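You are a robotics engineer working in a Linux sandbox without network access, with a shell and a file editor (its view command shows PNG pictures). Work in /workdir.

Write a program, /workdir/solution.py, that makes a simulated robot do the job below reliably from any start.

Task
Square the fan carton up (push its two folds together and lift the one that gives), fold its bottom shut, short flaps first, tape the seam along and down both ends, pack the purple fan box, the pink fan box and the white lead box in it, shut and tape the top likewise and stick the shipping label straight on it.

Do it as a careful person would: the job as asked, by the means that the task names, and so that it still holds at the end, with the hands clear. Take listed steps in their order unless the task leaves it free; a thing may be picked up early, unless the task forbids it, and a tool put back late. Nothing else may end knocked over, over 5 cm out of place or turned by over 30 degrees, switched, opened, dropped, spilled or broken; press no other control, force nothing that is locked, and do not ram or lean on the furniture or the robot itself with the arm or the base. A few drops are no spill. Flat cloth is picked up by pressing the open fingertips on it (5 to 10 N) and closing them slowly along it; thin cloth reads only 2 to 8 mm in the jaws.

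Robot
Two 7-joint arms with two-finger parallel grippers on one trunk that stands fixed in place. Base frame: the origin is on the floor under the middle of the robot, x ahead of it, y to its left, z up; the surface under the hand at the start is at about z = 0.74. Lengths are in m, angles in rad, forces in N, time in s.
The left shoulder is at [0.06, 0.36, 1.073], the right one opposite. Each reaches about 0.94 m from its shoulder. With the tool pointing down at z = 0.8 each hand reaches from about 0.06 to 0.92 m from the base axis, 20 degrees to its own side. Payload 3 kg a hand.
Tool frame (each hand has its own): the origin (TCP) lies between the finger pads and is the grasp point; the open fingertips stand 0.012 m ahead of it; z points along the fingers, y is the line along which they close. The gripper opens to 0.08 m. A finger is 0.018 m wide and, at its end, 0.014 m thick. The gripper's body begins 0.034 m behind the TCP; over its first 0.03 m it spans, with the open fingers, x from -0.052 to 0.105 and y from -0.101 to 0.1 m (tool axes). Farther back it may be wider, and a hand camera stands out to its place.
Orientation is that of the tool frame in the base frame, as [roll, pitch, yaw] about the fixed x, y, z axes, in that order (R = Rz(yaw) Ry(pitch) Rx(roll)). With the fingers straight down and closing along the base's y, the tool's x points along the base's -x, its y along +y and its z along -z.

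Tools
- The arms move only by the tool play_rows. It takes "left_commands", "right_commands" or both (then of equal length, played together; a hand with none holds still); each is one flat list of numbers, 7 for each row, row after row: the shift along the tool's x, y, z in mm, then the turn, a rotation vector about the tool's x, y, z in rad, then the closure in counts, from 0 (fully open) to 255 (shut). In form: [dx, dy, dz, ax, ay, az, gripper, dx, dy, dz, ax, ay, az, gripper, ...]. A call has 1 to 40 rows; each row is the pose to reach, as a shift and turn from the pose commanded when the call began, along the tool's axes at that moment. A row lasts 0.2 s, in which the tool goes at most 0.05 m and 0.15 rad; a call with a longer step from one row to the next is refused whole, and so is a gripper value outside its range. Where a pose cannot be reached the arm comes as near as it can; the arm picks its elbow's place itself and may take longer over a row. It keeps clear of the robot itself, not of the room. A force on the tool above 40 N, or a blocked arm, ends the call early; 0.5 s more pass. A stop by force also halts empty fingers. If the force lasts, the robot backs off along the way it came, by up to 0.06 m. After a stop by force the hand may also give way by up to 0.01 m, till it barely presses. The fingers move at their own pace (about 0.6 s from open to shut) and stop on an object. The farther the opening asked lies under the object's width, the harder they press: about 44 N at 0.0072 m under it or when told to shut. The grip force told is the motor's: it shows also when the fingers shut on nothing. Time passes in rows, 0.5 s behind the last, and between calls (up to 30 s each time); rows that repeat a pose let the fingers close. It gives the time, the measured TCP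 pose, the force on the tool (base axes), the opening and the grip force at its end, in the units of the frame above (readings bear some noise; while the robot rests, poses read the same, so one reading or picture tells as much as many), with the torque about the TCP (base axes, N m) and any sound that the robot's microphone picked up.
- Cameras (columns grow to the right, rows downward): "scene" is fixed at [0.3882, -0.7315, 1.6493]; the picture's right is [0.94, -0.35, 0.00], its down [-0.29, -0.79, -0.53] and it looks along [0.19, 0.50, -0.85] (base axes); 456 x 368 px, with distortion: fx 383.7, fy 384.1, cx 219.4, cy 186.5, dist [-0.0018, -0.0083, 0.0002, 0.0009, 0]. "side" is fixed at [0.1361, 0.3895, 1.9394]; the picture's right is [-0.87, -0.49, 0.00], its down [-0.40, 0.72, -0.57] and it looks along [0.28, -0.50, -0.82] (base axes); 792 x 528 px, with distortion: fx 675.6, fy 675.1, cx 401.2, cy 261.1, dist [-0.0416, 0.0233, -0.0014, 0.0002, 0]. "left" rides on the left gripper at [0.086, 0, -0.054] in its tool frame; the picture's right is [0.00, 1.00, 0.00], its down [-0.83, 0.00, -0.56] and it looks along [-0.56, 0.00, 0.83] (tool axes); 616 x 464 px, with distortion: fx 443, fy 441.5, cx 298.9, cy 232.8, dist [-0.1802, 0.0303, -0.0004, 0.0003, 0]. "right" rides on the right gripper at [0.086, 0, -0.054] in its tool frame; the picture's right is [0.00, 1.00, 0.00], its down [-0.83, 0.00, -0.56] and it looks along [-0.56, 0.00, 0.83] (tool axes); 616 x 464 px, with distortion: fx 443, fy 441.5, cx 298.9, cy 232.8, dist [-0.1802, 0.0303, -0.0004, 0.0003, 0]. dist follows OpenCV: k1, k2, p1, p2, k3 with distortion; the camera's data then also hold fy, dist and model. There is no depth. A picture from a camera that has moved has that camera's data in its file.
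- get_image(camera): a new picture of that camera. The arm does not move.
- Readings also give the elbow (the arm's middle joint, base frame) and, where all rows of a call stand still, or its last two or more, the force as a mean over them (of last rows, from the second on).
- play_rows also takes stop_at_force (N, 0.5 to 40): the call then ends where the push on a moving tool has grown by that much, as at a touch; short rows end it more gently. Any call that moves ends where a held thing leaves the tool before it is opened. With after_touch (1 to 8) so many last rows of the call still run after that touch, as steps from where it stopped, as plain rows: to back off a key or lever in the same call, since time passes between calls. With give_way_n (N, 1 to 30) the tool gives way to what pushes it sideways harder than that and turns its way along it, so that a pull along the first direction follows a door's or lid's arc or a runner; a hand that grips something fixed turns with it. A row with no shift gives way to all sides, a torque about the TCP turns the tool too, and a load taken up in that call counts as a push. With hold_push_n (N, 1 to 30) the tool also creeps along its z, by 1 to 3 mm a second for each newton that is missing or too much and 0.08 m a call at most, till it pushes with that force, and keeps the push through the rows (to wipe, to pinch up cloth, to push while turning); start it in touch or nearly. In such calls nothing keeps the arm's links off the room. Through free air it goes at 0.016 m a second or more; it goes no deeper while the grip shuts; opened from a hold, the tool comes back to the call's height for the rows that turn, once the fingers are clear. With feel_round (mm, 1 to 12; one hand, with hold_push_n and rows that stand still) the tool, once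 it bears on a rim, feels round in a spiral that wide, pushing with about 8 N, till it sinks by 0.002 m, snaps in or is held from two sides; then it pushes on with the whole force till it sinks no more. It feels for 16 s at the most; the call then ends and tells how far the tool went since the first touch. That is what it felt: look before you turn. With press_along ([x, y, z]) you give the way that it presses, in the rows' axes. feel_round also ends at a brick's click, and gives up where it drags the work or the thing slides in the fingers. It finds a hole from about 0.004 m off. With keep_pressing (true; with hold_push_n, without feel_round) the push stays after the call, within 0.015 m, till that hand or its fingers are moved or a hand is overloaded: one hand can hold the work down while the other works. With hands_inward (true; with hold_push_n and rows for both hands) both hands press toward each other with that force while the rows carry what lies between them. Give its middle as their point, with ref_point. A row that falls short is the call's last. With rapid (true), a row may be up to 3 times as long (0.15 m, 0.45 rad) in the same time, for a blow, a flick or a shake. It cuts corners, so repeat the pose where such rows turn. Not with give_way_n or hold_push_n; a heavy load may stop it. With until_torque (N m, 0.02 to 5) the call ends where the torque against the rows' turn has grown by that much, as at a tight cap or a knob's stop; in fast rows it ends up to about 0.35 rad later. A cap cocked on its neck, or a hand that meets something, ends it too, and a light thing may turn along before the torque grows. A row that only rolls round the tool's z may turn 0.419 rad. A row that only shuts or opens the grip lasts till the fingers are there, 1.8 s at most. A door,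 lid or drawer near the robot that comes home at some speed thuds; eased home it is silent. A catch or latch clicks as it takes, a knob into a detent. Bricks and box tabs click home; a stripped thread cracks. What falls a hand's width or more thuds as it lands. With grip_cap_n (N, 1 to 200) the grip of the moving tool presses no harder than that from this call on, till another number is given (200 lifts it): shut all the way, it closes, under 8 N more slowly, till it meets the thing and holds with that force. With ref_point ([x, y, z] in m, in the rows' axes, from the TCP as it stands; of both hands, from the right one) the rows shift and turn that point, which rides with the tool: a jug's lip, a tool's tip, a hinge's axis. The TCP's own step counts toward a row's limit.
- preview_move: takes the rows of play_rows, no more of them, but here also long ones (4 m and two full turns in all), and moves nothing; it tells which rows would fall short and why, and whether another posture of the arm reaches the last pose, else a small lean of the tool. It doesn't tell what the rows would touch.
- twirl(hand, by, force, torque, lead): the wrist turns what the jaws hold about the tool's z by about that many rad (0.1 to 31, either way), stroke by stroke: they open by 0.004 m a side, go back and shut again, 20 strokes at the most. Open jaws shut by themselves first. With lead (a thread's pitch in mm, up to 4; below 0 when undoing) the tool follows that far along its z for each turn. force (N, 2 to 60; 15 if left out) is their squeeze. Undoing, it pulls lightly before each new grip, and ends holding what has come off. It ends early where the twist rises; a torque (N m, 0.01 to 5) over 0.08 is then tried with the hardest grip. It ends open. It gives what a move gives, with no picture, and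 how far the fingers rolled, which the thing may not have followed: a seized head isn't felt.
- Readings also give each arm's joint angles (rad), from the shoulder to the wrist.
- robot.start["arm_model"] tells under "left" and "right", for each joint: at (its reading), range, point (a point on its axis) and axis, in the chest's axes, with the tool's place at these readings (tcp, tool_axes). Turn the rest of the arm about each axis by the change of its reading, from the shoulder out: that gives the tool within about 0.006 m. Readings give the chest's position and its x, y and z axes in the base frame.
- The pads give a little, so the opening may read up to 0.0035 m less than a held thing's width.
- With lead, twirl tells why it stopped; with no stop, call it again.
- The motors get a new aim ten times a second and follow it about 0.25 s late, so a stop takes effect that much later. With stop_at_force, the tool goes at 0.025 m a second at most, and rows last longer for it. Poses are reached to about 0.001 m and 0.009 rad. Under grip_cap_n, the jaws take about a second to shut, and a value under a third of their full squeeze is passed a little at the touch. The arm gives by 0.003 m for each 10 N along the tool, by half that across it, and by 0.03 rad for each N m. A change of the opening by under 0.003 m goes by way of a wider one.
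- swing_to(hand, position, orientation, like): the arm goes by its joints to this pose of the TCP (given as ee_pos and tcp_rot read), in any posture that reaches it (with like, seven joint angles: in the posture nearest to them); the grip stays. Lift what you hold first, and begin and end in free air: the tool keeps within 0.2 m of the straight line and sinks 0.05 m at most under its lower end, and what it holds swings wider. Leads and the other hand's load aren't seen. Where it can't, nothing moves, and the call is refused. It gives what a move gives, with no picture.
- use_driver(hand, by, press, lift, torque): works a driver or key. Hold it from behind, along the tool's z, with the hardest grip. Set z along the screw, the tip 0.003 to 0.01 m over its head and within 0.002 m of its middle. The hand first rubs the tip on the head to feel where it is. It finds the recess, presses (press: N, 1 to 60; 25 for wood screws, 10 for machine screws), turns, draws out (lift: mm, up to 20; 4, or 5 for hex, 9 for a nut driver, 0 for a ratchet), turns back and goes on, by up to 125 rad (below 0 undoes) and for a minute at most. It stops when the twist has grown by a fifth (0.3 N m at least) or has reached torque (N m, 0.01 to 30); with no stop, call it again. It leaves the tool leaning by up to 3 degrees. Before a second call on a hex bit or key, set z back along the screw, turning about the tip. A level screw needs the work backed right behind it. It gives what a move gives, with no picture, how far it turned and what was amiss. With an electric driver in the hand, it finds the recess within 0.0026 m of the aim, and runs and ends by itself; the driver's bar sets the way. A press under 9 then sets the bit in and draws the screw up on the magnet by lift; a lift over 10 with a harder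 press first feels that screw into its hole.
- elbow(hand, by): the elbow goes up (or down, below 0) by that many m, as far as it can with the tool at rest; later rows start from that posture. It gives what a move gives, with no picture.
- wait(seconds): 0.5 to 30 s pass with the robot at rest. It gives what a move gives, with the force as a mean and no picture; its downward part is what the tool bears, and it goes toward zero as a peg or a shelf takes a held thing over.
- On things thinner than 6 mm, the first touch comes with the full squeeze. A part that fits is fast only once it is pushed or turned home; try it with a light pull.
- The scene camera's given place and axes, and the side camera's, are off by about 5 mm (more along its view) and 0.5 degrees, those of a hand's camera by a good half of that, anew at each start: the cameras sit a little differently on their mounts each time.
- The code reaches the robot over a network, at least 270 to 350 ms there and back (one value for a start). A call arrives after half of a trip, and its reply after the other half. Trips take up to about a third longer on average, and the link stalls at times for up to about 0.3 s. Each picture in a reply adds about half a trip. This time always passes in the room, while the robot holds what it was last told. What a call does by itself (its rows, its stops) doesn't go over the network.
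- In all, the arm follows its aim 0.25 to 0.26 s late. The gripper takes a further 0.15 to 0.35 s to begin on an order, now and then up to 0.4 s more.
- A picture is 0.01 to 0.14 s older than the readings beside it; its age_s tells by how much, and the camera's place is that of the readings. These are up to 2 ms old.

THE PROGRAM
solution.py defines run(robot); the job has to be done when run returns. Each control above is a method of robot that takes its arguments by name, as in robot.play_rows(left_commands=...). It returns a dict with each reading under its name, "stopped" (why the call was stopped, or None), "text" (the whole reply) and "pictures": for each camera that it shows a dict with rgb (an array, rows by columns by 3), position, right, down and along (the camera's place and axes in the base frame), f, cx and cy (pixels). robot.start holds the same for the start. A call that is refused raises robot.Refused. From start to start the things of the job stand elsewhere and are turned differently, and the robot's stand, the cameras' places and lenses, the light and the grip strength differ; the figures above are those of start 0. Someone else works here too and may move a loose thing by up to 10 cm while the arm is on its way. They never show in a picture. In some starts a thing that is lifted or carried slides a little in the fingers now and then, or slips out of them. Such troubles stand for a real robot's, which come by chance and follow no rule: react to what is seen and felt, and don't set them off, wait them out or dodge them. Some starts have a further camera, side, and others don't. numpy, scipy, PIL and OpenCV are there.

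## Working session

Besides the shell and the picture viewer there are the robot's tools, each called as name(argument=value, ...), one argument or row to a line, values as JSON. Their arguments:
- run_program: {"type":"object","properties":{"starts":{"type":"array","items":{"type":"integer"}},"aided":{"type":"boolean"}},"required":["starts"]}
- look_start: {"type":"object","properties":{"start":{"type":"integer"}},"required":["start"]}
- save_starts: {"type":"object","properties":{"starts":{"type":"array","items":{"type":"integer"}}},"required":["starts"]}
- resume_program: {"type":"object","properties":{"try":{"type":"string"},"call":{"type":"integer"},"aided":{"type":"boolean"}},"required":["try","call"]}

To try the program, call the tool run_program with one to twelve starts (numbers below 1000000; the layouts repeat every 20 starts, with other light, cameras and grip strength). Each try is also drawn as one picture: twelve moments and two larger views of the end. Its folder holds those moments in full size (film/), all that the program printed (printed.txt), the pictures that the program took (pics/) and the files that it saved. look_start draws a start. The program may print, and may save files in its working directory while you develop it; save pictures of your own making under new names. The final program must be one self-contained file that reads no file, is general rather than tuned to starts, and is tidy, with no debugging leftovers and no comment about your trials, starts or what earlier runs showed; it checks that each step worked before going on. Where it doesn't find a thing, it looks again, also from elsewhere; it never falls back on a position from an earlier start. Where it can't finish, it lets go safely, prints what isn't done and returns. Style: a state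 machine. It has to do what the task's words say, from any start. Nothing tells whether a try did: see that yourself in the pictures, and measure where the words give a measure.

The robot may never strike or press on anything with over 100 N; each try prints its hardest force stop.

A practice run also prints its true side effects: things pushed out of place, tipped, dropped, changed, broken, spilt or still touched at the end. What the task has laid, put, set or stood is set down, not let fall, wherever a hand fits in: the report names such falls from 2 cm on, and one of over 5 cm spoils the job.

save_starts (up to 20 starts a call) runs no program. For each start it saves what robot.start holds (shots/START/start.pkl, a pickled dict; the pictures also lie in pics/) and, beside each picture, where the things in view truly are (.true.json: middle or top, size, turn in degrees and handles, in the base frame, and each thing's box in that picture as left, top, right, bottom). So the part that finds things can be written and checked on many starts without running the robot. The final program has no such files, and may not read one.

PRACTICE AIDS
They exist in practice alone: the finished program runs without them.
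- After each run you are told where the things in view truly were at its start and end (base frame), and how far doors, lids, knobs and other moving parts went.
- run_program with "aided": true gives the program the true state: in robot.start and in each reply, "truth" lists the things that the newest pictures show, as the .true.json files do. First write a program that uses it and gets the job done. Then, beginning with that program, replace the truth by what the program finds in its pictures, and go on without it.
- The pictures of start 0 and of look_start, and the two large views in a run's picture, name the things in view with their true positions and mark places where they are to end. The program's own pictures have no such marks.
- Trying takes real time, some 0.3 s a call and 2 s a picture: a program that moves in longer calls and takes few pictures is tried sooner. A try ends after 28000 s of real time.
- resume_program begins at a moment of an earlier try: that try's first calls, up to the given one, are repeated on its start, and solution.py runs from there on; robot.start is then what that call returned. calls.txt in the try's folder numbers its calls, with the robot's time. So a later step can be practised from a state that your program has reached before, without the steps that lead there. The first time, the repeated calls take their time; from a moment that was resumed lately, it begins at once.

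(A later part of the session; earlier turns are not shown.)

View /workdir/v/chk.jpg

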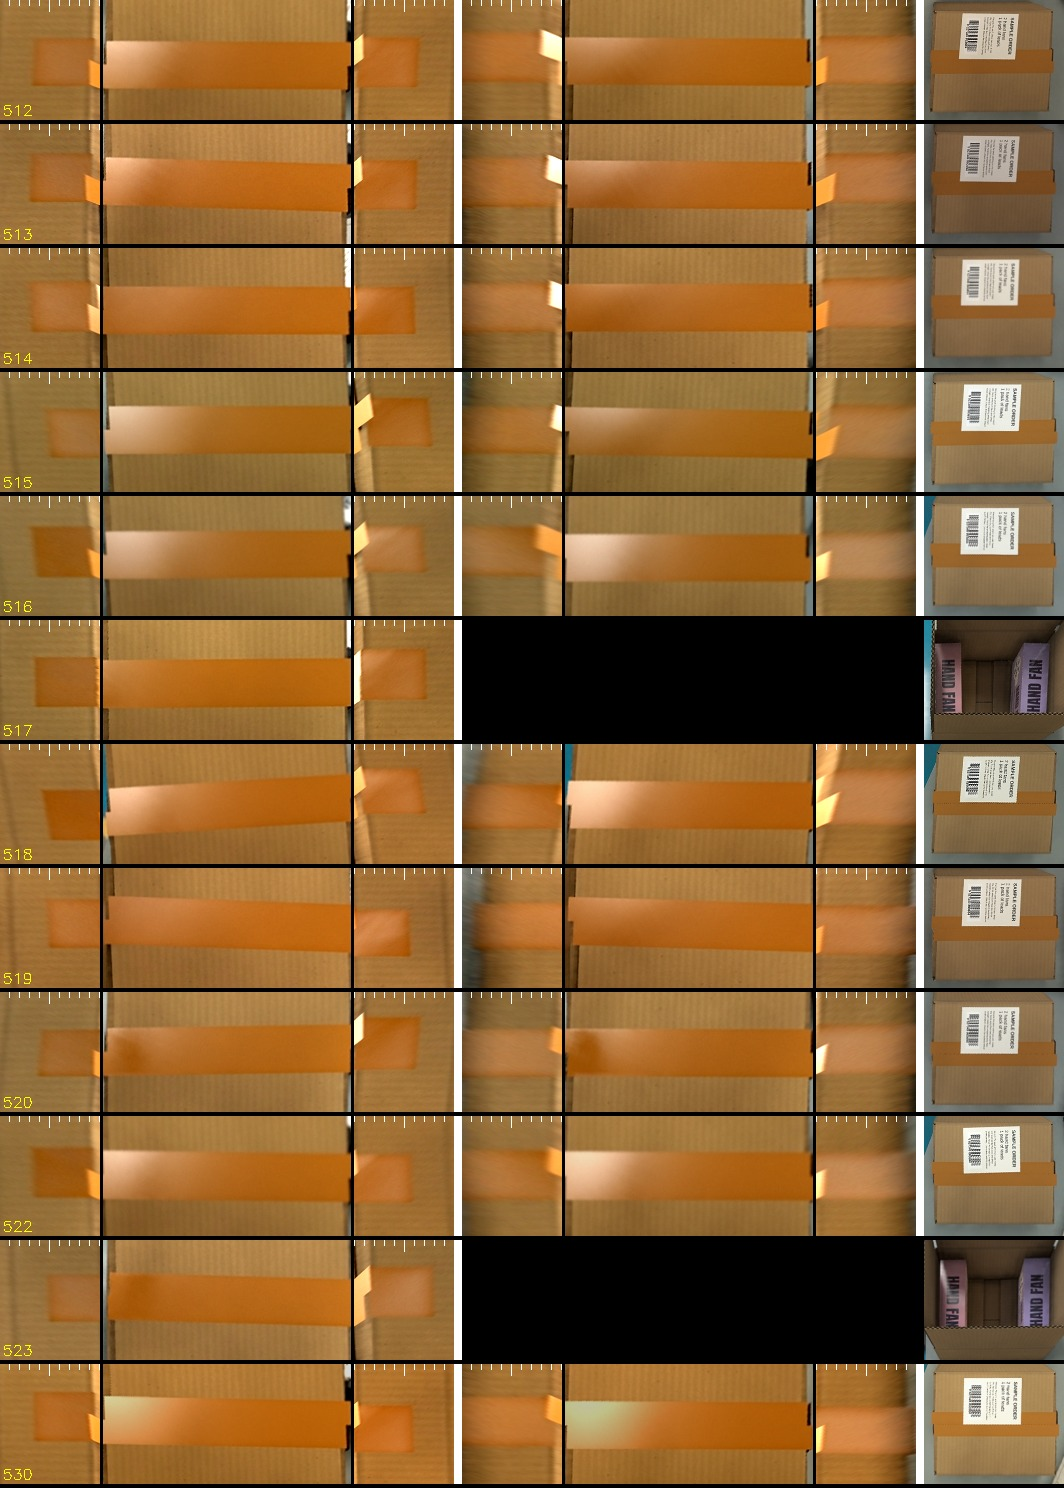

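```bash
cd /workdir && cat > solution.py <<'E'
def run(robot):
    print(robot.start['text'][820:1600])
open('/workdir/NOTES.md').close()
E
grep -n "def standing_up" -A42 job.py; grep -n "def settle" -A8 core.py; grep -n "def grip" -A16 core.py
```

```text
189:    def standing_up(self, place, push=0.0115, hold=0.003):
190-        """Both hands' poses in each stage of opening the flat carton and standing it on its top flaps.
191-
192-        The left hand comes down over the carton and steps off it, which shoves aside a box that is in its way.
193-        Each hand aims past its fold: by `push` to make the carton give, and by `hold` to carry it.
194-        """
195-        right = heading(place[2])
196-        foot = lying(place)[:3, 3] + right * (LENGTH - FLAT_HALF)
197-
198-        def folds(corner, squeeze):
199-            """Where the folds are, and how the hands lean, when the carton is opened by `corner` on its lowest edge."""
200-            front = np.degrees(np.arctan2(WIDTH * sin(corner), LENGTH + WIDTH * cos(corner)))
201-            front *= np.interp(corner, [12, 45], [0, 1])
202-            end = corner - front
203-            margin = 0.002 * sin(corner / 2) - squeeze
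204-            left_fold = foot - right * (LENGTH * cos(front) + margin + np.interp(corner, [24, 50], [0.0015, 0]))
205-            right_fold = foot + right * (WIDTH * cos(end) + margin)
206-            return (left_fold + Z * (LENGTH * sin(front) + 0.003), np.interp(corner, [12, 36, 81, 135], [-16, 5, 5, 50]),
207-                    right_fold + Z * (WIDTH * sin(end) + np.interp(corner, [24, 90], [-0.002, 0.002])), front - 12)
208-
209-        def grips(left_fold, left_lean, right_fold, right_lean):
210-            edge = (-FINGER_WIDTH / 2, 0, TIP)
211-            return (pose(left_fold, leaning(-right, left_lean, -right), edge),
212-                    pose(right_fold, leaning(right, right_lean, right), edge))
213-
214-        def opened(*stages):
215-            return [grips(*folds(*stage)) for stage in stages]
216-
217-        beside = opened((2, -0.008))
218-        left_fold, left_lean, right_fold, right_lean = folds(135, hold)
219-        levelled = [grips(left_fold + Z * 0.07 * s, left_lean + (90 - left_lean) * s,
220-                          right_fold + Z * 0.07 * s, right_lean + (90 - right_lean) * s) for s in (0.25, 0.5, 0.75, 1)]
221-        axle = (left_fold + right_fold) / 2 + Z * 0.07
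222-        carry = (self.carton.middle - axle) * [1, 1, 0]
223-        swivel = wrap(self.carton.direction + 47 - place[2])
224-        rolled = [[shifted(turned(turned(p, right, -90 * s, axle), Z, swivel * s, axle), carry * s) for p in levelled[-1]]
225-                  for s in np.linspace(0, 1, 7)[1:]]
226-        return dict(above=[[shifted(p, Z * height) for p in beside[0]] for height in (0.26, 0.10)],
227-                    beside=[(shifted(beside[0][0], Z * 0.018 + right * inside), shifted(beside[0][1], Z * 0.018))
228-                            for inside in (0.022, -0.002)] + beside,
229-                    pushed=opened((2, push)),
230-                    started=opened((4, push), (7, push), (12, push - 0.001), (17, push - 0.0025), (24, push - 0.005), (30, 0.004)),
231-                    raised=opened((36, 0.002), *[(corner, 0) for corner in np.linspace(42, 132, 16)], (135, hold)),
299:    def settle(self, *hands):
300-        """Count further moves from where the hands really are."""
301-        for hand in hands:
302-            self.aim[hand] = self.measured(hand)
303-
304-    def shift(self, left=None, right=None, **options):
305-        """Move either hand or both by a vector."""
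306-        goals = {hand: shifted(self.aim[hand], by) for hand, by in zip(HANDS, (left, right)) if by is not None}
307-        return self.move(**goals, **options)
333:    def grip(self, left=None, right=None, squeeze=200):
334-        """Set the opening of either hand or both, standing still."""
335-        hands = {hand: gap for hand, gap in zip(HANDS, (left, right)) if gap is not None}
336-        self.opening.update(hands)
337-        self.move(**{hand: self.aim[hand] for hand in hands}, dwell=2, grip_cap_n=squeeze)
338-
339-    def round_trips(self, paths):
340-        """The poses in which the hands go from home along their paths, in step, and back."""
341-        length = max(map(len, paths.values()))
342-        trips = [[self.at_home(hand, path[0][:3, :3]), *path, *path[-1:] * (length - len(path)),
343-                  self.at_home(hand, path[-1][:3, :3])] for hand, path in paths.items()]
344-        return {hand: trip[:1] + rows for hand, trip, rows in zip(paths, trips, resample(trips, *PLAN_STEP))}
345-
346-    def plan(self, clear_of=(), later=(), **paths):
347-        """For each hand: its pose at home, the posture to begin its path in, and the strain.
348-
349-        A single hand keeps clear of the resting arm, and of that hand's poses `clear_of`.
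```

resume_program(
  try="070_start514",
  call=29,
  aided=true,
)

```text
start 514: the program ran to its end; ended at 68 s after 0 calls; force stops 0; side effects: pk carton back is still touched; pk carton front bottom is still touched; picture: runs/072_start514/film.png
truly, at the start (base frame, m): fan carton middle [0.398, -0.17, 0.742], turned -90.0 degrees; purple fan box middle [0.335, 0.088, 0.778], turned -90.0 degrees; fan carton inside top [0.353, -0.17, 0.843], turned -90.0 degrees; pink fan box middle [0.308, 0.227, 0.778], turned 166.0 degrees; white lead box middle [0.348, 0.009, 0.76], turned -89.0 degrees; shipping label middle [0.518, 0.06, 0.815], turned -90.0 degrees; label feeder middle [0.544, 0.06, 0.777], turned -90.0 degrees; leaflet middle [0.737, -0.29, 0.873], turned -90.0 degrees; red scrap tray middle [0.498, 0.375, 0.755], turned -90.0 degrees; fan carton left top flap middle [0.495, -0.15, 0.749], turned to 0.0 degrees (shut 90.0, open 0.0); fan carton front top flap middle [0.499, -0.17, 0.742], turned to 0.0 degrees (shut 90.0, open 0.0); fan carton back top flap middle [0.499, -0.37, 0.753], turned to 0.0 degrees (shut 90.0, open 0.0); fan carton right top flap middle [0.495, -0.39, 0.745], turned to -0.0 degrees (shut 90.0, open 0.0); fan carton left wall middle [0.398, -0.15, 0.749], turned to 2.0 degrees (shut 90.0, open 0.0); fan carton back wall middle [0.398, -0.37, 0.753], turned to 178.0 degrees (shut 90.0, open 0.0); new impeller middle [0.373, 0.415, 0.752], turned -90.0 degrees
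truly, at the end (base frame, m): fan carton middle [0.303, -0.195, 0.894], turned -159.0 degrees; purple fan box middle [0.335, 0.088, 0.778], turned -90.0 degrees; fan carton inside top [0.34, -0.289, 0.94], turned -159.0 degrees; pink fan box middle [0.308, 0.227, 0.778], turned 166.0 degrees; white lead box middle [0.348, 0.009, 0.76], turned -89.0 degrees; shipping label middle [0.518, 0.06, 0.815], turned -90.0 degrees; fan carton front bottom flap middle [0.305, -0.193, 0.995], turned to 0.4 degrees (shut 90.0, open 0.0); fan carton right bottom flap middle [0.279, -0.287, 0.994], turned to -0.0 degrees (shut 90.0, open 0.0); fan carton back bottom flap middle [0.48, -0.294, 0.995], turned to -0.0 degrees (shut 90.0, open 0.0); fan carton left bottom flap middle [0.506, -0.2, 0.989], turned to -0.0 degrees (shut 90.0, open 0.0); fan carton right wall middle [0.278, -0.289, 0.896], turned to 130.2 degrees (shut 90.0, open 0.0); fan carton back wall middle [0.479, -0.296, 0.894], turned to 49.8 degrees (shut 90.0, open 0.0); fan carton left wall middle [0.504, -0.202, 0.892], turned to 130.2 degrees (shut 90.0, open 0.0); fan carton front top flap middle [0.302, -0.197, 0.793], turned to 0.1 degrees (shut 90.0, open 0.0); fan carton right top flap middle [0.277, -0.291, 0.799], turned to -0.0 degrees (shut 90.0, open 0.0); fan carton back top flap middle [0.478, -0.297, 0.792], turned to 0.8 degrees (shut 90.0, open 0.0)
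truly, parts that move: fan carton left top flap turns from 90 (shut) to 0 (open) degrees: 0 at the start, 0 to 0 on the way, 0 at the end; fan carton front top flap turns from 90 (shut) to 0 (open) degrees: 0 at the start, 0 to 0.1 on the way, 0.1 at the end; fan carton back top flap turns from 90 (shut) to 0 (open) degrees: 0 at the start, 0 to 0.8 on the way, 0.8 at the end; fan carton right top flap turns from 90 (shut) to 0 (open) degrees: -0 at the start, -0 to -0 on the way, -0 at the end; fan carton left wall turns from 90 (shut) to 0 (open) degrees: 2 at the start, 2 to 135 on the way, 130.2 at the end; fan carton back wall turns from 90 (shut) to 0 (open) degrees: 178 at the start, 45 to 178 on the way, 49.8 at the end; fan carton right wall turns from 90 (shut) to 0 (open) degrees: 135 at the start, 130.2 to 135 on the way, 130.2 at the end; fan carton right bottom flap turns from 90 (shut) to 0 (open) degrees: -0 at the start, -0 to -0 on the way, -0 at the end
0.0002, 0.0, 1.0731]
chest axes: [[1.0, 0.0, 0.0], [0.0, 1.0, 0.0], [0.0, 0.0, 1.0]]
```

resume_program(
  try="070_start514",
  call=27,
  aided=true,
)

```text
start 514: the program ran to its end; ended at 63 s after 0 calls; force stops 0; side effects: pk carton is still touched; pk carton right is still touched; pk carton left is still touched; pk carton front bottom is still touched; picture: runs/073_start514/film.png
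truly, at the start (base frame, m): fan carton middle [0.398, -0.17, 0.742], turned -90.0 degrees; purple fan box middle [0.335, 0.088, 0.778], turned -90.0 degrees; fan carton inside top [0.353, -0.17, 0.843], turned -90.0 degrees; pink fan box middle [0.308, 0.227, 0.778], turned 166.0 degrees; white lead box middle [0.348, 0.009, 0.76], turned -89.0 degrees; shipping label middle [0.518, 0.06, 0.815], turned -90.0 degrees; label feeder middle [0.544, 0.06, 0.777], turned -90.0 degrees; leaflet middle [0.737, -0.29, 0.873], turned -90.0 degrees; red scrap tray middle [0.498, 0.375, 0.755], turned -90.0 degrees; fan carton left top flap middle [0.495, -0.15, 0.749], turned to 0.0 degrees (shut 90.0, open 0.0); fan carton front top flap middle [0.499, -0.17, 0.742], turned to 0.0 degrees (shut 90.0, open 0.0); fan carton back top flap middle [0.499, -0.37, 0.753], turned to 0.0 degrees (shut 90.0, open 0.0); fan carton right top flap middle [0.495, -0.39, 0.745], turned to -0.0 degrees (shut 90.0, open 0.0); fan carton left wall middle [0.398, -0.15, 0.749], turned to 2.0 degrees (shut 90.0, open 0.0); fan carton back wall middle [0.398, -0.37, 0.753], turned to 178.0 degrees (shut 90.0, open 0.0); new impeller middle [0.373, 0.415, 0.752], turned -90.0 degrees
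truly, at the end (base frame, m): fan carton middle [0.307, -0.224, 0.961], turned -145.0 degrees; purple fan box middle [0.335, 0.088, 0.778], turned -90.0 degrees; fan carton inside top [0.326, -0.31, 1.029], turned -145.0 degrees; pink fan box middle [0.308, 0.227, 0.778], turned 166.0 degrees; white lead box middle [0.348, 0.009, 0.76], turned -89.0 degrees; shipping label middle [0.518, 0.06, 0.815], turned -90.0 degrees; fan carton right wall middle [0.301, -0.313, 0.961], turned to 135.0 degrees (shut 90.0, open 0.0); fan carton left wall middle [0.478, -0.186, 1.068], turned to 135.0 degrees (shut 90.0, open 0.0); fan carton right bottom flap middle [0.249, -0.31, 1.043], turned to -0.0 degrees (shut 90.0, open 0.0); fan carton right top flap middle [0.353, -0.316, 0.878], turned to -0.0 degrees (shut 90.0, open 0.0); fan carton back wall middle [0.472, -0.276, 1.067], turned to 45.0 degrees (shut 90.0, open 0.0); fan carton front bottom flap middle [0.253, -0.221, 1.047], turned to 0.6 degrees (shut 90.0, open 0.0); fan carton left bottom flap middle [0.426, -0.183, 1.15], turned to 0.0 degrees (shut 90.0, open 0.0); fan carton front top flap middle [0.361, -0.227, 0.876], turned to 0.1 degrees (shut 90.0, open 0.0); fan carton left top flap middle [0.53, -0.189, 0.985], turned to 0.0 degrees (shut 90.0, open 0.0); fan carton back bottom flap middle [0.418, -0.272, 1.153], turned to 0.0 degrees (shut 90.0, open 0.0)
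truly, parts that move: fan carton left top flap turns from 90 (shut) to 0 (open) degrees: 0 at the start, 0 to 0 on the way, 0 at the end; fan carton front top flap turns from 90 (shut) to 0 (open) degrees: 0 at the start, 0 to 0.1 on the way, 0.1 at the end; fan carton back top flap turns from 90 (shut) to 0 (open) degrees: 0 at the start, 0 to 0 on the way, 0 at the end; fan carton right top flap turns from 90 (shut) to 0 (open) degrees: -0 at the start, -0 to -0 on the way, -0 at the end; fan carton left wall turns from 90 (shut) to 0 (open) degrees: 2 at the start, 2 to 135 on the way, 135 at the end; fan carton back wall turns from 90 (shut) to 0 (open) degrees: 178 at the start, 45 to 178 on the way, 45 at the end; fan carton right wall turns from 90 (shut) to 0 (open) degrees: 2 at the start, 2 to 135 on the way, 135 at the end; fan carton back bottom flap turns from 90 (shut) to 0 (open) degrees: 0 at the start, 0 to 0 on the way, 0 at the end
xes: [[1.0, 0.0, -0.0001], [0.0, 1.0, 0.0], [0.0001, 0.0, 1.0]]
```

```bash
cd /workdir && sed -n 125,226p core.py; sed -n 346,367p core.py
```

```text
HAND_BALLS = np.array([(0, -0.07, -0.07, 0.035), (0, 0.07, -0.07, 0.035), (*CAMERA, 0.02), (0.045, 0.045, -0.13, 0.03),
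                       (0, 0, -0.14, 0.046), (0, 0, -0.2, 0.05), (0, 0, -0.245, 0.045)])    # they fill it out: centre, radius


def other(hand):
    return HANDS[hand == 'left']


def hand_balls(*poses):
    return np.vstack([np.column_stack([placed(HAND_BALLS[:, :3], p), HAND_BALLS[:, 3]]) for p in poses])


def gaps(arms, balls):
    """How far each of many arms is from the nearest of these balls."""
    return (norm(arms[:, :, None, :3] - balls[:, :3], axis=3) - arms[:, :, None, 3] - balls[:, 3]).min((1, 2))


class Arm:
    """Kinematics of one arm, worked for many postures at a time."""

    def __init__(self, start, hand):
        model = start['arm_model'][hand]
        chest = pose(start['chest position'], np.array(start['chest axes']).T)
        self.rest = np.array(model['at'])
        self.low, self.high = np.array(model['range']).T
        self.low[3] = 0.5       # the elbow is straight here
        self.points = np.array(model['point']) @ chest[:3, :3].T + chest[:3, 3]
        self.axes = np.array([unit(a) for a in np.array(model['axis']) @ chest[:3, :3].T])
        tool = np.array(model['tool_axes'])
        self.tool = chest @ pose(model['tcp'], axes(tool[2], tool[0]))
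        self.skew = np.cross(np.eye(3), self.axes[:, None])
        self.shoulder = self.points[0]
        self.overhang = CAMERA  # the point of the hand or its load that stands out most, in the tool's frame

    def chain(self, joints):
        """Tool position, tool orientation, joint points and joint axes of each posture."""
        change = (joints - self.rest)[..., None, None]
        turns = np.eye(3) + np.sin(change) * self.skew + (1 - np.cos(change)) * (self.skew @ self.skew)
        turn, shift = np.tile(np.eye(3), (len(joints), 1, 1)), 0
        points, directions = np.empty((2, len(joints), 7, 3))
        for i in range(7):
            points[:, i] = turn @ self.points[i] + shift
            directions[:, i] = turn @ self.axes[i]
            turn = turn @ turns[:, i]
            shift = points[:, i] - turn @ self.points[i]
        return turn @ self.tool[:3, 3] + shift, turn @ self.tool[:3, :3], points, directions

    def solve(self, joints, goal, rounds, moving=np.ones(7)):
        """Bring each posture to the pose with the least joint motion, as the robot does."""
        for _ in range(rounds):
            place, turn, points, directions = self.chain(joints)
            twist = Rotation.from_matrix(goal[:3, :3] @ turn.transpose(0, 2, 1)).as_rotvec()
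            error = np.hstack([goal[:3, 3] - place, 0.3 * twist])
            levers = np.dstack([np.cross(directions, place[:, None] - points), 0.3 * directions]) * moving[:, None]
            square = levers.transpose(0, 2, 1) @ levers + 1e-4 * np.eye(6)
            change = (levers @ np.linalg.solve(square, error[..., None]))[..., 0]
            change /= np.maximum(1, np.abs(change).max(1, keepdims=True) / 0.5)
            joints = np.clip(joints + change, self.low, self.high)
        return joints, norm(error, axis=1), points, directions

    def balls(self, points, directions):
        """Balls that fill out the arm in each posture, from its foot to the wrist."""
        shoulder, upper, elbow, wrist = points[:, 0], points[:, 2], points[:, 3], points[:, 4]
        forearm, inward = -np.sign(self.shoulder[1]) * directions[:, 4:6].transpose(1, 0, 2)
        balls = [*[(shoulder - Z * down, 0.065) for down in (0.2, 0.1)],
                 *[(shoulder + directions[:, 1] * out, 0.072) for out in (-0.07, 0, 0.07)],
                 *[(shoulder + (upper - shoulder) * share, 0.065) for share in (0.35, 0.65, 1)], (elbow, 0.09),
                 *[(wrist - forearm * back + inward * out, radius) for back, out, radius in
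                   ((0.3, 0, 0.06), (0.22, 0.01, 0.06), (0.14, 0.07, 0.035), (0.07, 0.085, 0.035), (0, 0.08, 0.042), (0, 0, 0.053))]]
        return np.stack([np.column_stack([centre, np.full(len(centre), radius)]) for centre, radius in balls], axis=1)

    def best_posture(self, rows, obstacles):
        """The posture from which these poses follow best, the strain of it, and the arm's balls at each pose.

        Strain grows as joints near their ends, and as the arm nears each pose's obstacles or what its hand carries,
        and as the elbow sinks, swings round or sticks out.
        """
        seeds = np.array([[0, 0.2, swivel, 2, twist, 1.2, roll] for swivel in np.linspace(-1.8, 1.8, 13)
                          for twist in (-2, -0.7, 0.7, 2) for roll in (-2.6, -0.8, 1)])
        first, error, _, _ = self.solve(seeds, rows[0], 25, moving=np.array([1, 1, 0, 1, 1, 1, 1]))
        first = first[error < 1e-3]
        if not len(first):
            return None, np.inf, [np.empty((0, 4))] * len(rows)
        joints = first = first[np.unique(first.round(1), axis=0, return_index=True)[1]]
        worst, trail = np.zeros((8, len(first))), []
        for goal, others in zip(rows, obstacles):
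            joints, error, points, directions = self.solve(joints, goal, 3)
            margin = np.minimum(joints - self.low, self.high - joints).min(1)
            elbow, wrist, arm = points[:, 3], points[:, 4], self.balls(points, directions)
            own_room = gaps(arm[:, :12], np.array([[*placed(self.overhang, goal), 0]]))
            sideways = np.cross(wrist - self.shoulder, Z)
            swung = abs(((elbow - self.shoulder) * sideways).sum(1)) / norm(sideways, axis=1)
            worst = np.maximum(worst, [1 - margin / 0.45, error / 0.004, (0.08 - gaps(arm, others)) / 0.04, (0.07 - own_room) / 0.03,
                                       (self.shoulder[2] + 0.12 - elbow[:, 2]) / 0.2, swung / 0.35, abs(joints - first)[:, 2] - 1.5,
                                       (abs(elbow[:, 1]) - np.maximum(0.56, abs(wrist[:, 1]))) / 0.06])
            trail.append(arm)
        strain = (worst ** 2).sum(0) + 0.03 * first[:, 2] ** 2 + 0.01 * first[:, 4] ** 2
        best = np.argmin(strain)
        return first[best], strain[best], [arm[best] for arm in trail]


class Hands:
    def plan(self, clear_of=(), later=(), **paths):
        """For each hand: its pose at home, the posture to begin its path in, and the strain.

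        A single hand keeps clear of the resting arm, and of that hand's poses `clear_of`.
        Its path goes on through the poses `later`, by which time that arm has left.
        """
        trips, plans = self.round_trips({hand: [*path, *later] for hand, path in paths.items()}), {}
        if len(paths) == 1:
            (hand, rows), = trips.items()
            resting = self.arms[other(hand)]
            arm, = resting.balls(*resting.chain(np.array([self.reply[other(hand) + '_joint angles']]))[2:])
            early = len(resample([[rows[0], *paths[hand]]], *PLAN_STEP)[0]) if later else len(rows)
            obstacles = [np.vstack([arm if k <= early else arm[:FIXED_BALLS], hand_balls(self.aim[other(hand)], *clear_of)])
                         for k in range(len(rows))]
            return {hand: (rows[0], *self.arms[hand].best_posture(rows, obstacles)[:2])}
        trail = [np.empty((0, 4))] * len(trips['left'])
        for hand in ('right', 'left', 'right'):
            obstacles = [np.vstack([arm, hand_balls(p)]) for arm, p in zip(trail, trips[other(hand)])]
            posture, strain, trail = self.arms[hand].best_posture(trips[hand], obstacles)
            plans[hand] = (trips[hand][0], posture, strain)
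        return plans
```

```bash
cd /workdir && export OMP_NUM_THREADS=1 OPENBLAS_NUM_THREADS=1 && cat core.py things.py sight.py eyes.py job.py > solution.py && python3 -m py_compile solution.py && python3 -c "import solution; print(solution.SLACK)" && for f in core things sight eyes job solution; do cp $f.py bak/${f}_074.py; done; diff bak/solution_070.py solution.py
```

```text
0.005
1002a1003
> SLACK = 0.005                   # by how much a second look at a box may differ without changing the plan
1110c1111
<     def packers(self, carton, name):
---
>     def packers(self, carton, name, slack=0):
1113c1114
<         if carton.room(rim_points([block(0.08, 0.204, 0), block(0.26, 0.03, 0)], place)) < 0.015:
---
>         if carton.room(rim_points([block(0.08, 0.204, 0), block(0.26, 0.03, 0)], place)) < 0.015 - slack:
1115c1116,1117
<         return [hand for hand in HANDS if all(norm(p[:2] - self.hands.arms[hand].shoulder[:2]) < 0.77 for p in (place, carton.middle))]
---
>         return [hand for hand, arm in self.hands.arms.items()
>                 if all(norm(p[:2] - arm.shoulder[:2]) < 0.77 + slack for p in (place, carton.middle))]
1745,1746c1747,1748
<             require(self.packers(self.carton, name) or not packers, 'the %s box is no longer within easy reach' % name)
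<             require(self.finger_room(place) > FINGER_ROOM - 0.004, 'no room beside the %s box' % name)
---
>             require(self.packers(self.carton, name, SLACK) or not packers, 'the %s box is no longer within easy reach' % name)
>             require(self.finger_room(place) > FINGER_ROOM - SLACK, 'no room beside the %s box' % name)
1795c1797,1800
<         eyes.search('left', eyes.places[name], name)
---
>         last = eyes.places[name]
>         eyes.search('left', last, name)
>         if alike(eyes.places[name], last, 0.012, 5):
>             eyes.places[name] = last    # as it was seen from closer by
1818a1824
>         eyes.places[name][:2] += (hands.aim[hand] - grip)[:2, 3]
```

run_program(
  starts=[537,543,534,538,541,542,544,545,546,547,548,549],
)

```text
start 537: the program ran to its end; ended at 1320 s after 563 calls; force stops 0; side effects: none; picture: runs/074_start537/film.png
truly, at the start (base frame, m): fan carton middle [0.695, -0.159, 0.742], turned -83.0 degrees; purple fan box middle [0.652, 0.084, 0.778], turned -91.0 degrees; fan carton inside top [0.651, -0.165, 0.843], turned -83.0 degrees; pink fan box middle [0.638, 0.205, 0.778], turned 79.0 degrees; white lead box middle [0.663, 0.016, 0.76], turned -89.0 degrees; shipping label middle [0.828, 0.038, 0.815], turned -94.0 degrees; fan carton left bottom flap middle [0.596, -0.152, 0.749], turned to 0.0 degrees (shut 90.0, open 0.0); fan carton front bottom flap middle [0.594, -0.172, 0.742], turned to 0.0 degrees (shut 90.0, open 0.0); fan carton left wall middle [0.692, -0.14, 0.749], turned to 2.0 degrees (shut 90.0, open 0.0); fan carton back bottom flap middle [0.62, -0.371, 0.753], turned to 0.0 degrees (shut 90.0, open 0.0); fan carton right bottom flap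 middle [0.626, -0.39, 0.745], turned to -0.0 degrees (shut 90.0, open 0.0); fan carton back wall middle [0.72, -0.358, 0.753], turned to 178.0 degrees (shut 90.0, open 0.0); fan carton left top flap middle [0.789, -0.127, 0.749], turned to 0.0 degrees (shut 90.0, open 0.0); fan carton front top flap middle [0.795, -0.147, 0.742], turned to 0.0 degrees (shut 90.0, open 0.0)
truly, at the end (base frame, m): fan carton middle [0.627, -0.044, 0.792], turned 7.0 degrees; purple fan box middle [0.729, -0.136, 0.785], turned 6.0 degrees; fan carton inside top [0.639, -0.145, 0.748], turned 7.0 degrees; pink fan box middle [0.553, -0.157, 0.785], turned -170.0 degrees; white lead box middle [0.639, -0.143, 0.763], turned 7.0 degrees; shipping label middle [0.631, -0.098, 0.845], turned -83.0 degrees; fan carton back top flap middle [0.645, -0.196, 0.843], turned to 89.5 degrees (shut 90.0, open 0.0); fan carton left top flap middle [0.568, -0.153, 0.839], turned to 89.8 degrees (shut 90.0, open 0.0); fan carton front top flap middle [0.633, -0.094, 0.843], turned to 90.0 degrees (shut 90.0, open 0.0); fan carton right top flap middle [0.709, -0.136, 0.839], turned to 89.8 degrees (shut 90.0, open 0.0); fan carton back wall middle [0.651, -0.246, 0.792], turned to 90.0 degrees (shut 90.0, open 0.0); fan carton left wall middle [0.518, -0.159, 0.792], turned to 90.0 degrees (shut 90.0, open 0.0)
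truly, parts that move: fan carton left bottom flap turns from 90 (shut) to 0 (open) degrees: 0 at the start, 0 to 95.6 on the way, 89.8 at the end; fan carton front bottom flap turns from 90 (shut) to 0 (open) degrees: 0 at the start, -0.1 to 90.2 on the way, 90 at the end; fan carton left wall turns from 90 (shut) to 0 (open) degrees: 2 at the start, 2 to 135 on the way, 90 at the end; fan carton back bottom flap turns from 90 (shut) to 0 (open) degrees: 0 at the start, -16.9 to 90.2 on the way, 90 at the end; fan carton right bottom flap turns from 90 (shut) to 0 (open) degrees: -0 at the start, -0 to 94.5 on the way, 89.8 at the end; fan carton back wall turns from 90 (shut) to 0 (open) degrees: 178 at the start, 45 to 178 on the way, 90 at the end; fan carton left top flap turns from 90 (shut) to 0 (open) degrees: 0 at the start, 0 to 94.9 on the way, 89.8 at the end; fan carton front top flap turns from 90 (shut) to 0 (open) degrees: 0 at the start, -0.3 to 90.2 on the way, 90 at the end
survey
make_room
stand_up
check_standing
square
fold_short
fold_long
fetch_gun
start_tape
run_tape
end_tape
return_gun
check_tape
turn_over
check_turned
pack
  pack failed: the purple box does not go in
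check_box
find_box
pack
check_box
pack
check_box
pack
check_box
square
fold_short
fold_long
fetch_gun
start_tape
run_tape
end_tape
return_gun
check_tape
face_feeder
label
press_label
check_label
All done.

start 543: the program ran to its end; ended at 1374 s after 591 calls; force stops 0; side effects: none; picture: runs/074_start543/film.png
truly, at the start (base frame, m): fan carton middle [0.481, -0.304, 0.742], turned -78.0 degrees; purple fan box middle [0.434, -0.041, 0.778], turned -99.0 degrees; fan carton inside top [0.438, -0.314, 0.843], turned -78.0 degrees; pink fan box middle [0.426, 0.122, 0.778], turned -111.0 degrees; white lead box middle [0.53, -0.129, 0.76], turned 94.0 degrees; shipping label middle [0.602, -0.013, 0.815], turned -91.0 degrees; label feeder middle [0.628, -0.014, 0.777], turned -91.0 degrees; fan carton back bottom flap middle [0.425, -0.521, 0.753], turned to 0.0 degrees (shut 90.0, open 0.0); fan carton back wall middle [0.524, -0.5, 0.753], turned to 178.0 degrees (shut 90.0, open 0.0); fan carton front bottom flap middle [0.382, -0.326, 0.742], turned to 0.0 degrees (shut 90.0, open 0.0); fan carton left bottom flap middle [0.382, -0.306, 0.749], turned to 0.0 degrees (shut 90.0, open 0.0); red scrap tray middle [0.598, 0.275, 0.755], turned -90.0 degrees; fan carton left wall middle [0.477, -0.285, 0.749], turned to 2.0 degrees (shut 90.0, open 0.0); fan carton back top flap middle [0.623, -0.478, 0.753], turned to 0.0 degrees (shut 90.0, open 0.0); fan carton left top flap middle [0.572, -0.264, 0.749], turned to 0.0 degrees (shut 90.0, open 0.0); red tape gun middle [0.508, -0.68, 0.769], turned -5.0 degrees
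truly, at the end (base frame, m): fan carton middle [0.459, -0.108, 0.792], turned 0.0 degrees; purple fan box middle [0.551, -0.205, 0.785], turned -178.0 degrees; fan carton inside top [0.459, -0.209, 0.748], turned 0.0 degrees; pink fan box middle [0.373, -0.206, 0.785], turned 179.0 degrees; white lead box middle [0.462, -0.206, 0.765], turned -179.0 degrees; shipping label middle [0.453, -0.16, 0.845], turned -90.0 degrees; fan carton back top flap middle [0.464, -0.261, 0.843], turned to 89.5 degrees (shut 90.0, open 0.0); fan carton front top flap middle [0.459, -0.158, 0.843], turned to 90.0 degrees (shut 90.0, open 0.0); fan carton left top flap middle [0.39, -0.208, 0.839], turned to 89.8 degrees (shut 90.0, open 0.0); fan carton right top flap middle [0.533, -0.211, 0.839], turned to 89.8 degrees (shut 90.0, open 0.0); fan carton back wall middle [0.464, -0.311, 0.792], turned to 91.6 degrees (shut 90.0, open 0.0); fan carton left wall middle [0.34, -0.209, 0.792], turned to 88.4 degrees (shut 90.0, open 0.0)
truly, parts that move: fan carton back bottom flap turns from 90 (shut) to 0 (open) degrees: 0 at the start, -17.9 to 90.2 on the way, 90 at the end; fan carton back wall turns from 90 (shut) to 0 (open) degrees: 178 at the start, 45 to 178 on the way, 91.6 at the end; fan carton front bottom flap turns from 90 (shut) to 0 (open) degrees: 0 at the start, -0.1 to 90.2 on the way, 90 at the end; fan carton left bottom flap turns from 90 (shut) to 0 (open) degrees: 0 at the start, 0 to 95.6 on the way, 89.8 at the end; fan carton left wall turns from 90 (shut) to 0 (open) degrees: 2 at the start, 2 to 135 on the way, 88.4 at the end; fan carton back top flap turns from 90 (shut) to 0 (open) degrees: 0 at the start, -16.6 to 90.2 on the way, 89.5 at the end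; fan carton left top flap turns from 90 (shut) to 0 (open) degrees: 0 at the start, 0 to 96.2 on the way, 89.8 at the end; fan carton right bottom flap turns from 90 (shut) to 0 (open) degrees: -0 at the start, -0 to 97.1 on the way, 89.8 at the end
survey
make_room
stand_up
check_standing
square
fold_short
fold_long
fetch_gun
start_tape
run_tape
end_tape
return_gun
check_tape
turn_over
check_turned
pack
check_box
pack
check_box
pack
free_box
find_box
pack
check_box
square
fold_short
fold_long
fetch_gun
start_tape
run_tape
end_tape
return_gun
check_tape
face_feeder
label
press_label
check_label
All done.

start 534: the program ran to its end; ended at 1261 s after 539 calls; force stops 0; side effects: none; picture: runs/074_start534/film.png
truly, at the start (base frame, m): fan carton middle [0.398, -0.17, 0.742], turned -90.0 degrees; purple fan box middle [0.335, 0.088, 0.778], turned -90.0 degrees; fan carton inside top [0.353, -0.17, 0.843], turned -90.0 degrees; pink fan box middle [0.308, 0.227, 0.778], turned 166.0 degrees; white lead box middle [0.348, 0.009, 0.76], turned -89.0 degrees; shipping label middle [0.518, 0.06, 0.815], turned -90.0 degrees; fan carton left top flap middle [0.495, -0.15, 0.749], turned to 0.0 degrees (shut 90.0, open 0.0); fan carton front top flap middle [0.499, -0.17, 0.742], turned to 0.0 degrees (shut 90.0, open 0.0); fan carton left wall middle [0.398, -0.15, 0.749], turned to 2.0 degrees (shut 90.0, open 0.0); leaflet middle [0.737, -0.29, 0.873], turned -90.0 degrees; label feeder middle [0.544, 0.06, 0.777], turned -90.0 degrees; fan carton back top flap middle [0.499, -0.37, 0.753], turned to 0.0 degrees (shut 90.0, open 0.0); fan carton back wall middle [0.398, -0.37, 0.753], turned to 178.0 degrees (shut 90.0, open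 0.0); fan carton left bottom flap middle [0.301, -0.15, 0.749], turned to 0.0 degrees (shut 90.0, open 0.0); fan carton front bottom flap middle [0.297, -0.17, 0.742], turned to 0.0 degrees (shut 90.0, open 0.0); red scrap tray middle [0.498, 0.375, 0.755], turned -90.0 degrees
truly, at the end (base frame, m): fan carton middle [0.404, -0.072, 0.792], turned 0.0 degrees; purple fan box middle [0.496, -0.171, 0.785], turned -178.0 degrees; fan carton inside top [0.404, -0.174, 0.748], turned 0.0 degrees; pink fan box middle [0.319, -0.172, 0.785], turned -179.0 degrees; white lead box middle [0.406, -0.175, 0.765], turned -179.0 degrees; shipping label middle [0.397, -0.125, 0.846], turned -91.0 degrees; fan carton back top flap middle [0.407, -0.225, 0.843], turned to 89.6 degrees (shut 90.0, open 0.0); fan carton front top flap middle [0.404, -0.123, 0.843], turned to 90.1 degrees (shut 90.0, open 0.0); fan carton left top flap middle [0.335, -0.173, 0.839], turned to 89.8 degrees (shut 90.0, open 0.0); fan carton right top flap middle [0.477, -0.175, 0.839], turned to 89.8 degrees (shut 90.0, open 0.0); fan carton back wall middle [0.407, -0.276, 0.792], turned to 91.1 degrees (shut 90.0, open 0.0); fan carton left wall middle [0.284, -0.174, 0.792], turned to 88.9 degrees (shut 90.0, open 0.0)
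truly, parts that move: fan carton left top flap turns from 90 (shut) to 0 (open) degrees: 0 at the start, 0 to 96.1 on the way, 89.8 at the end; fan carton front top flap turns from 90 (shut) to 0 (open) degrees: 0 at the start, -0.6 to 90.2 on the way, 90.1 at the end; fan carton left wall turns from 90 (shut) to 0 (open) degrees: 2 at the start, 2 to 135 on the way, 88.9 at the end; fan carton back top flap turns from 90 (shut) to 0 (open) degrees: 0 at the start, -17.3 to 90.2 on the way, 89.6 at the end; fan carton back wall turns from 90 (shut) to 0 (open) degrees: 178 at the start, 45 to 178 on the way, 91.1 at the end; fan carton left bottom flap turns from 90 (shut) to 0 (open) degrees: 0 at the start, -0.1 to 95.7 on the way, 89.8 at the end; fan carton front bottom flap turns from 90 (shut) to 0 (open) degrees: 0 at the start, -0.6 to 90.2 on the way, 90 at the end; fan carton back bottom flap turns from 90 (shut) to 0 (open) degrees: 0 at the start, -21.1 to 90.2 on the way, 90 at the end
survey
make_room
stand_up
check_standing
square
fold_short
fold_long
fetch_gun
start_tape
run_tape
end_tape
return_gun
check_tape
turn_over
check_turned
pack
free_box
find_box
pack
check_box
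pack
check_box
pack
check_box
square
fold_short
fold_long
fetch_gun
start_tape
run_tape
end_tape
return_gun
check_tape
face_feeder
label
press_label
check_label
All done.

start 538: the program ran to its end; ended at 1269 s after 562 calls; force stops 1, the hardest at 40 N; side effects: none; picture: runs/074_start538/film.png
truly, at the start (base frame, m): fan carton middle [0.609, -0.168, 0.742], turned -99.0 degrees; purple fan box middle [0.529, 0.094, 0.778], turned -85.0 degrees; fan carton inside top [0.565, -0.161, 0.843], turned -99.0 degrees; pink fan box middle [0.525, 0.248, 0.778], turned 111.0 degrees; white lead box middle [0.631, 0.012, 0.76], turned -84.0 degrees; shipping label middle [0.759, 0.039, 0.815], turned -107.0 degrees; fan carton back bottom flap middle [0.478, -0.35, 0.753], turned to 0.0 degrees (shut 90.0, open 0.0); fan carton left bottom flap middle [0.516, -0.133, 0.749], turned to 0.0 degrees (shut 90.0, open 0.0); fan carton front bottom flap middle [0.509, -0.152, 0.742], turned to 0.0 degrees (shut 90.0, open 0.0); fan carton back wall middle [0.579, -0.365, 0.753], turned to 178.0 degrees (shut 90.0, open 0.0); fan carton left wall middle [0.612, -0.148, 0.749], turned to 2.0 degrees (shut 90.0, open 0.0); fan carton right bottom flap middle [0.479, -0.37, 0.745], turned to -0.0 degrees (shut 90.0, open 0.0); fan carton right wall middle [0.576, -0.385, 0.745], turned to 2.0 degrees (shut 90.0, open 0.0); fan carton back top flap middle [0.679, -0.381, 0.753], turned to 0.0 degrees (shut 90.0, open 0.0); fan carton left top flap middle [0.708, -0.162, 0.749], turned to 0.0 degrees (shut 90.0, open 0.0); fan carton front top flap middle [0.709, -0.183, 0.742], turned to 0.0 degrees (shut 90.0, open 0.0)
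truly, at the end (base frame, m): fan carton middle [0.505, -0.053, 0.792], turned 21.0 degrees; purple fan box middle [0.627, -0.119, 0.785], turned 19.0 degrees; fan carton inside top [0.541, -0.148, 0.748], turned 21.0 degrees; pink fan box middle [0.458, -0.176, 0.785], turned -163.0 degrees; white lead box middle [0.54, -0.147, 0.763], turned 21.0 degrees; shipping label middle [0.52, -0.103, 0.845], turned -69.0 degrees; fan carton back top flap middle [0.559, -0.196, 0.843], turned to 89.7 degrees (shut 90.0, open 0.0); fan carton front top flap middle [0.523, -0.101, 0.843], turned to 90.1 degrees (shut 90.0, open 0.0); fan carton left top flap middle [0.474, -0.173, 0.839], turned to 89.9 degrees (shut 90.0, open 0.0); fan carton right top flap middle [0.608, -0.123, 0.839], turned to 89.9 degrees (shut 90.0, open 0.0); fan carton back wall middle [0.577, -0.244, 0.792], turned to 90.2 degrees (shut 90.0, open 0.0); fan carton left wall middle [0.427, -0.191, 0.792], turned to 89.8 degrees (shut 90.0, open 0.0)
truly, parts that move: fan carton back bottom flap turns from 90 (shut) to 0 (open) degrees: 0 at the start, -20.1 to 90.2 on the way, 90 at the end; fan carton left bottom flap turns from 90 (shut) to 0 (open) degrees: 0 at the start, 0 to 96.5 on the way, 89.8 at the end; fan carton front bottom flap turns from 90 (shut) to 0 (open) degrees: 0 at the start, 0 to 90.2 on the way, 90 at the end; fan carton back wall turns from 90 (shut) to 0 (open) degrees: 178 at the start, 45 to 178 on the way, 90.2 at the end; fan carton left wall turns from 90 (shut) to 0 (open) degrees: 2 at the start, 2 to 135 on the way, 89.8 at the end; fan carton right bottom flap turns from 90 (shut) to 0 (open) degrees: -0 at the start, -0 to 95.1 on the way, 89.8 at the end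; fan carton right wall turns from 90 (shut) to 0 (open) degrees: 2 at the start, 2 to 135 on the way, 89.8 at the end; fan carton back top flap turns from 90 (shut) to 0 (open) degrees: 0 at the start, -17 to 90.2 on the way, 89.7 at the end
survey
make_room
stand_up
check_standing
square
fold_short
fold_long
fetch_gun
start_tape
  start_tape failed: a move went wrong: stopped in row 1 (right hand): the held thing left the tool; the commanded pose is now the measured one
recover_gun
check_tape
fetch_gun
start_tape
  start_tape failed: the tape gun has slid in the fingers
recover_gun
check_tape
fetch_gun
start_tape
run_tape
end_tape
return_gun
  return_gun failed: a move went wrong: stopped in row 4 (right hand): the force on the tool passed its limit at 40 N (the readings are from after the stop); the commanded pose is now the measured one
recover_gun
check_tape
turn_over
check_turned
pack
check_box
pack
check_box
pack
check_box
square
fold_short
fold_long
fetch_gun
start_tape
run_tape
end_tape
return_gun
check_tape
face_feeder
label
press_label
check_label
All done.

start 541: the program ran to its end; ended at 1229 s after 534 calls; force stops 0; side effects: none; picture: runs/074_start541/film.png
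truly, at the start (base frame, m): fan carton middle [0.39, -0.078, 0.742], turned -78.0 degrees; purple fan box middle [0.338, 0.208, 0.778], turned -99.0 degrees; fan carton inside top [0.346, -0.087, 0.844], turned -78.0 degrees; pink fan box middle [0.422, 0.315, 0.778], turned -102.0 degrees; white lead box middle [0.312, 0.112, 0.76], turned -103.0 degrees; shipping label middle [0.54, 0.139, 0.815], turned -84.0 degrees; leaflet middle [0.73, -0.244, 0.873], turned -87.0 degrees; fan carton back top flap middle [0.531, -0.252, 0.753], turned to 0.0 degrees (shut 90.0, open 0.0); red scrap tray middle [0.498, 0.475, 0.755], turned -90.0 degrees; fan carton back wall middle [0.432, -0.274, 0.753], turned to 178.0 degrees (shut 90.0, open 0.0); fan carton front top flap middle [0.489, -0.057, 0.742], turned to 0.0 degrees (shut 90.0, open 0.0); fan carton left top flap middle [0.481, -0.038, 0.749], turned to 0.0 degrees (shut 90.0, open 0.0); leaflet middle [0.717, 0.64, 0.873], turned -90.0 degrees; new impeller middle [0.373, 0.515, 0.752], turned -90.0 degrees; fan carton left wall middle [0.386, -0.058, 0.749], turned to 2.0 degrees (shut 90.0, open 0.0); label feeder middle [0.566, 0.142, 0.777], turned -84.0 degrees
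truly, at the end (base frame, m): fan carton middle [0.409, -0.016, 0.792], turned 0.0 degrees; fan carton inside top [0.409, -0.118, 0.748], turned 0.0 degrees; pink fan box middle [0.322, -0.115, 0.785], turned 1.0 degrees; shipping label middle [0.402, -0.068, 0.845], turned -91.0 degrees; fan carton back top flap middle [0.413, -0.169, 0.843], turned to 89.5 degrees (shut 90.0, open 0.0); fan carton front top flap middle [0.409, -0.067, 0.843], turned to 90.1 degrees (shut 90.0, open 0.0); fan carton left top flap middle [0.34, -0.117, 0.839], turned to 89.8 degrees (shut 90.0, open 0.0); fan carton right top flap middle [0.482, -0.119, 0.839], turned to 89.8 degrees (shut 90.0, open 0.0); fan carton back wall middle [0.413, -0.22, 0.792], turned to 91.1 degrees (shut 90.0, open 0.0); fan carton left wall middle [0.289, -0.118, 0.792], turned to 88.9 degrees (shut 90.0, open 0.0)
truly, parts that move: fan carton back top flap turns from 90 (shut) to 0 (open) degrees: 0 at the start, -16.3 to 90.2 on the way, 89.5 at the end; fan carton back wall turns from 90 (shut) to 0 (open) degrees: 178 at the start, 45 to 178 on the way, 91.1 at the end; fan carton front top flap turns from 90 (shut) to 0 (open) degrees: 0 at the start, -1.6 to 90.2 on the way, 90.1 at the end; fan carton left top flap turns from 90 (shut) to 0 (open) degrees: 0 at the start, -0.1 to 96.8 on the way, 89.8 at the end; fan carton left wall turns from 90 (shut) to 0 (open) degrees: 2 at the start, 2 to 135 on the way, 88.9 at the end; fan carton back bottom flap turns from 90 (shut) to 0 (open) degrees: 0 at the start, -18.9 to 90.2 on the way, 90 at the end; fan carton right wall turns from 90 (shut) to 0 (open) degrees: 2 at the start, 2 to 135 on the way, 88.9 at the end; fan carton right top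 flap turns from 90 (shut) to 0 (open) degrees: -0 at the start, -0.1 to 95.6 on the way, 89.8 at the end
survey
make_room
stand_up
check_standing
square
fold_short
fold_long
fetch_gun
start_tape
run_tape
end_tape
return_gun
check_tape
turn_over
check_turned
pack
check_box
pack
check_box
pack
check_box
square
fold_short
fold_long
fetch_gun
start_tape
run_tape
end_tape
return_gun
check_tape
face_feeder
label
press_label
check_label
All done.

start 542: the program ran to its end; ended at 1208 s after 514 calls; force stops 0; side effects: none; picture: runs/074_start542/film.png
truly, at the start (base frame, m): fan carton middle [0.561, -0.196, 0.742], turned -98.0 degrees; purple fan box middle [0.531, 0.086, 0.778], turned -92.0 degrees; fan carton inside top [0.517, -0.19, 0.843], turned -98.0 degrees; pink fan box middle [0.547, 0.26, 0.778], turned 10.0 degrees; white lead box middle [0.593, 0.004, 0.76], turned -83.0 degrees; shipping label middle [0.721, 0.049, 0.815], turned -94.0 degrees; fan carton back bottom flap middle [0.432, -0.38, 0.753], turned to 0.0 degrees (shut 90.0, open 0.0); fan carton left bottom flap middle [0.467, -0.162, 0.749], turned to 0.0 degrees (shut 90.0, open 0.0); fan carton back wall middle [0.533, -0.394, 0.753], turned to 178.0 degrees (shut 90.0, open 0.0); fan carton front bottom flap middle [0.461, -0.182, 0.742], turned to 0.0 degrees (shut 90.0, open 0.0); fan carton right bottom flap middle [0.433, -0.4, 0.745], turned to -0.0 degrees (shut 90.0, open 0.0); fan carton left wall middle [0.564, -0.176, 0.749], turned to 2.0 degrees (shut 90.0, open 0.0); fan carton right wall middle [0.53, -0.414, 0.745], turned to 2.0 degrees (shut 90.0, open 0.0); fan carton back top flap middle [0.633, -0.408, 0.753], turned to 0.0 degrees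 (shut 90.0, open 0.0); fan carton left top flap middle [0.66, -0.19, 0.749], turned to 0.0 degrees (shut 90.0, open 0.0); fan carton front top flap middle [0.661, -0.21, 0.742], turned to 0.0 degrees (shut 90.0, open 0.0)
truly, at the end (base frame, m): fan carton middle [0.504, -0.051, 0.792], turned 21.0 degrees; purple fan box middle [0.625, -0.112, 0.785], turned 21.0 degrees; fan carton inside top [0.54, -0.146, 0.748], turned 21.0 degrees; pink fan box middle [0.46, -0.175, 0.785], turned 20.0 degrees; white lead box middle [0.539, -0.141, 0.765], turned 21.0 degrees; shipping label middle [0.519, -0.102, 0.846], turned -68.0 degrees; fan carton back top flap middle [0.562, -0.193, 0.843], turned to 89.6 degrees (shut 90.0, open 0.0); fan carton front top flap middle [0.522, -0.098, 0.843], turned to 90.0 degrees (shut 90.0, open 0.0); fan carton left top flap middle [0.475, -0.17, 0.839], turned to 89.8 degrees (shut 90.0, open 0.0); fan carton right top flap middle [0.609, -0.121, 0.839], turned to 89.8 degrees (shut 90.0, open 0.0); fan carton back wall middle [0.58, -0.24, 0.792], turned to 91.0 degrees (shut 90.0, open 0.0); fan carton left wall middle [0.428, -0.188, 0.792], turned to 89.0 degrees (shut 90.0, open 0.0)
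truly, parts that move: fan carton back bottom flap turns from 90 (shut) to 0 (open) degrees: 0 at the start, -19.4 to 90.2 on the way, 90 at the end; fan carton left bottom flap turns from 90 (shut) to 0 (open) degrees: 0 at the start, 0 to 95.8 on the way, 89.8 at the end; fan carton back wall turns from 90 (shut) to 0 (open) degrees: 178 at the start, 45 to 178 on the way, 91 at the end; fan carton front bottom flap turns from 90 (shut) to 0 (open) degrees: 0 at the start, -0.7 to 90.2 on the way, 90 at the end; fan carton right bottom flap turns from 90 (shut) to 0 (open) degrees: -0 at the start, -0 to 94.9 on the way, 89.8 at the end; fan carton left wall turns from 90 (shut) to 0 (open) degrees: 2 at the start, 2 to 135 on the way, 89 at the end; fan carton right wall turns from 90 (shut) to 0 (open) degrees: 2 at the start, 2 to 135 on the way, 89 at the end; fan carton back top flap turns from 90 (shut) to 0 (open) degrees: 0 at the start, -16.9 to 90.2 on the way, 89.6 at the end
survey
make_room
stand_up
check_standing
square
fold_short
fold_long
fetch_gun
start_tape
run_tape
end_tape
return_gun
check_tape
turn_over
check_turned
pack
check_box
pack
check_box
pack
check_box
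square
fold_short
fold_long
fetch_gun
start_tape
run_tape
end_tape
return_gun
check_tape
face_feeder
label
press_label
check_label
All done.

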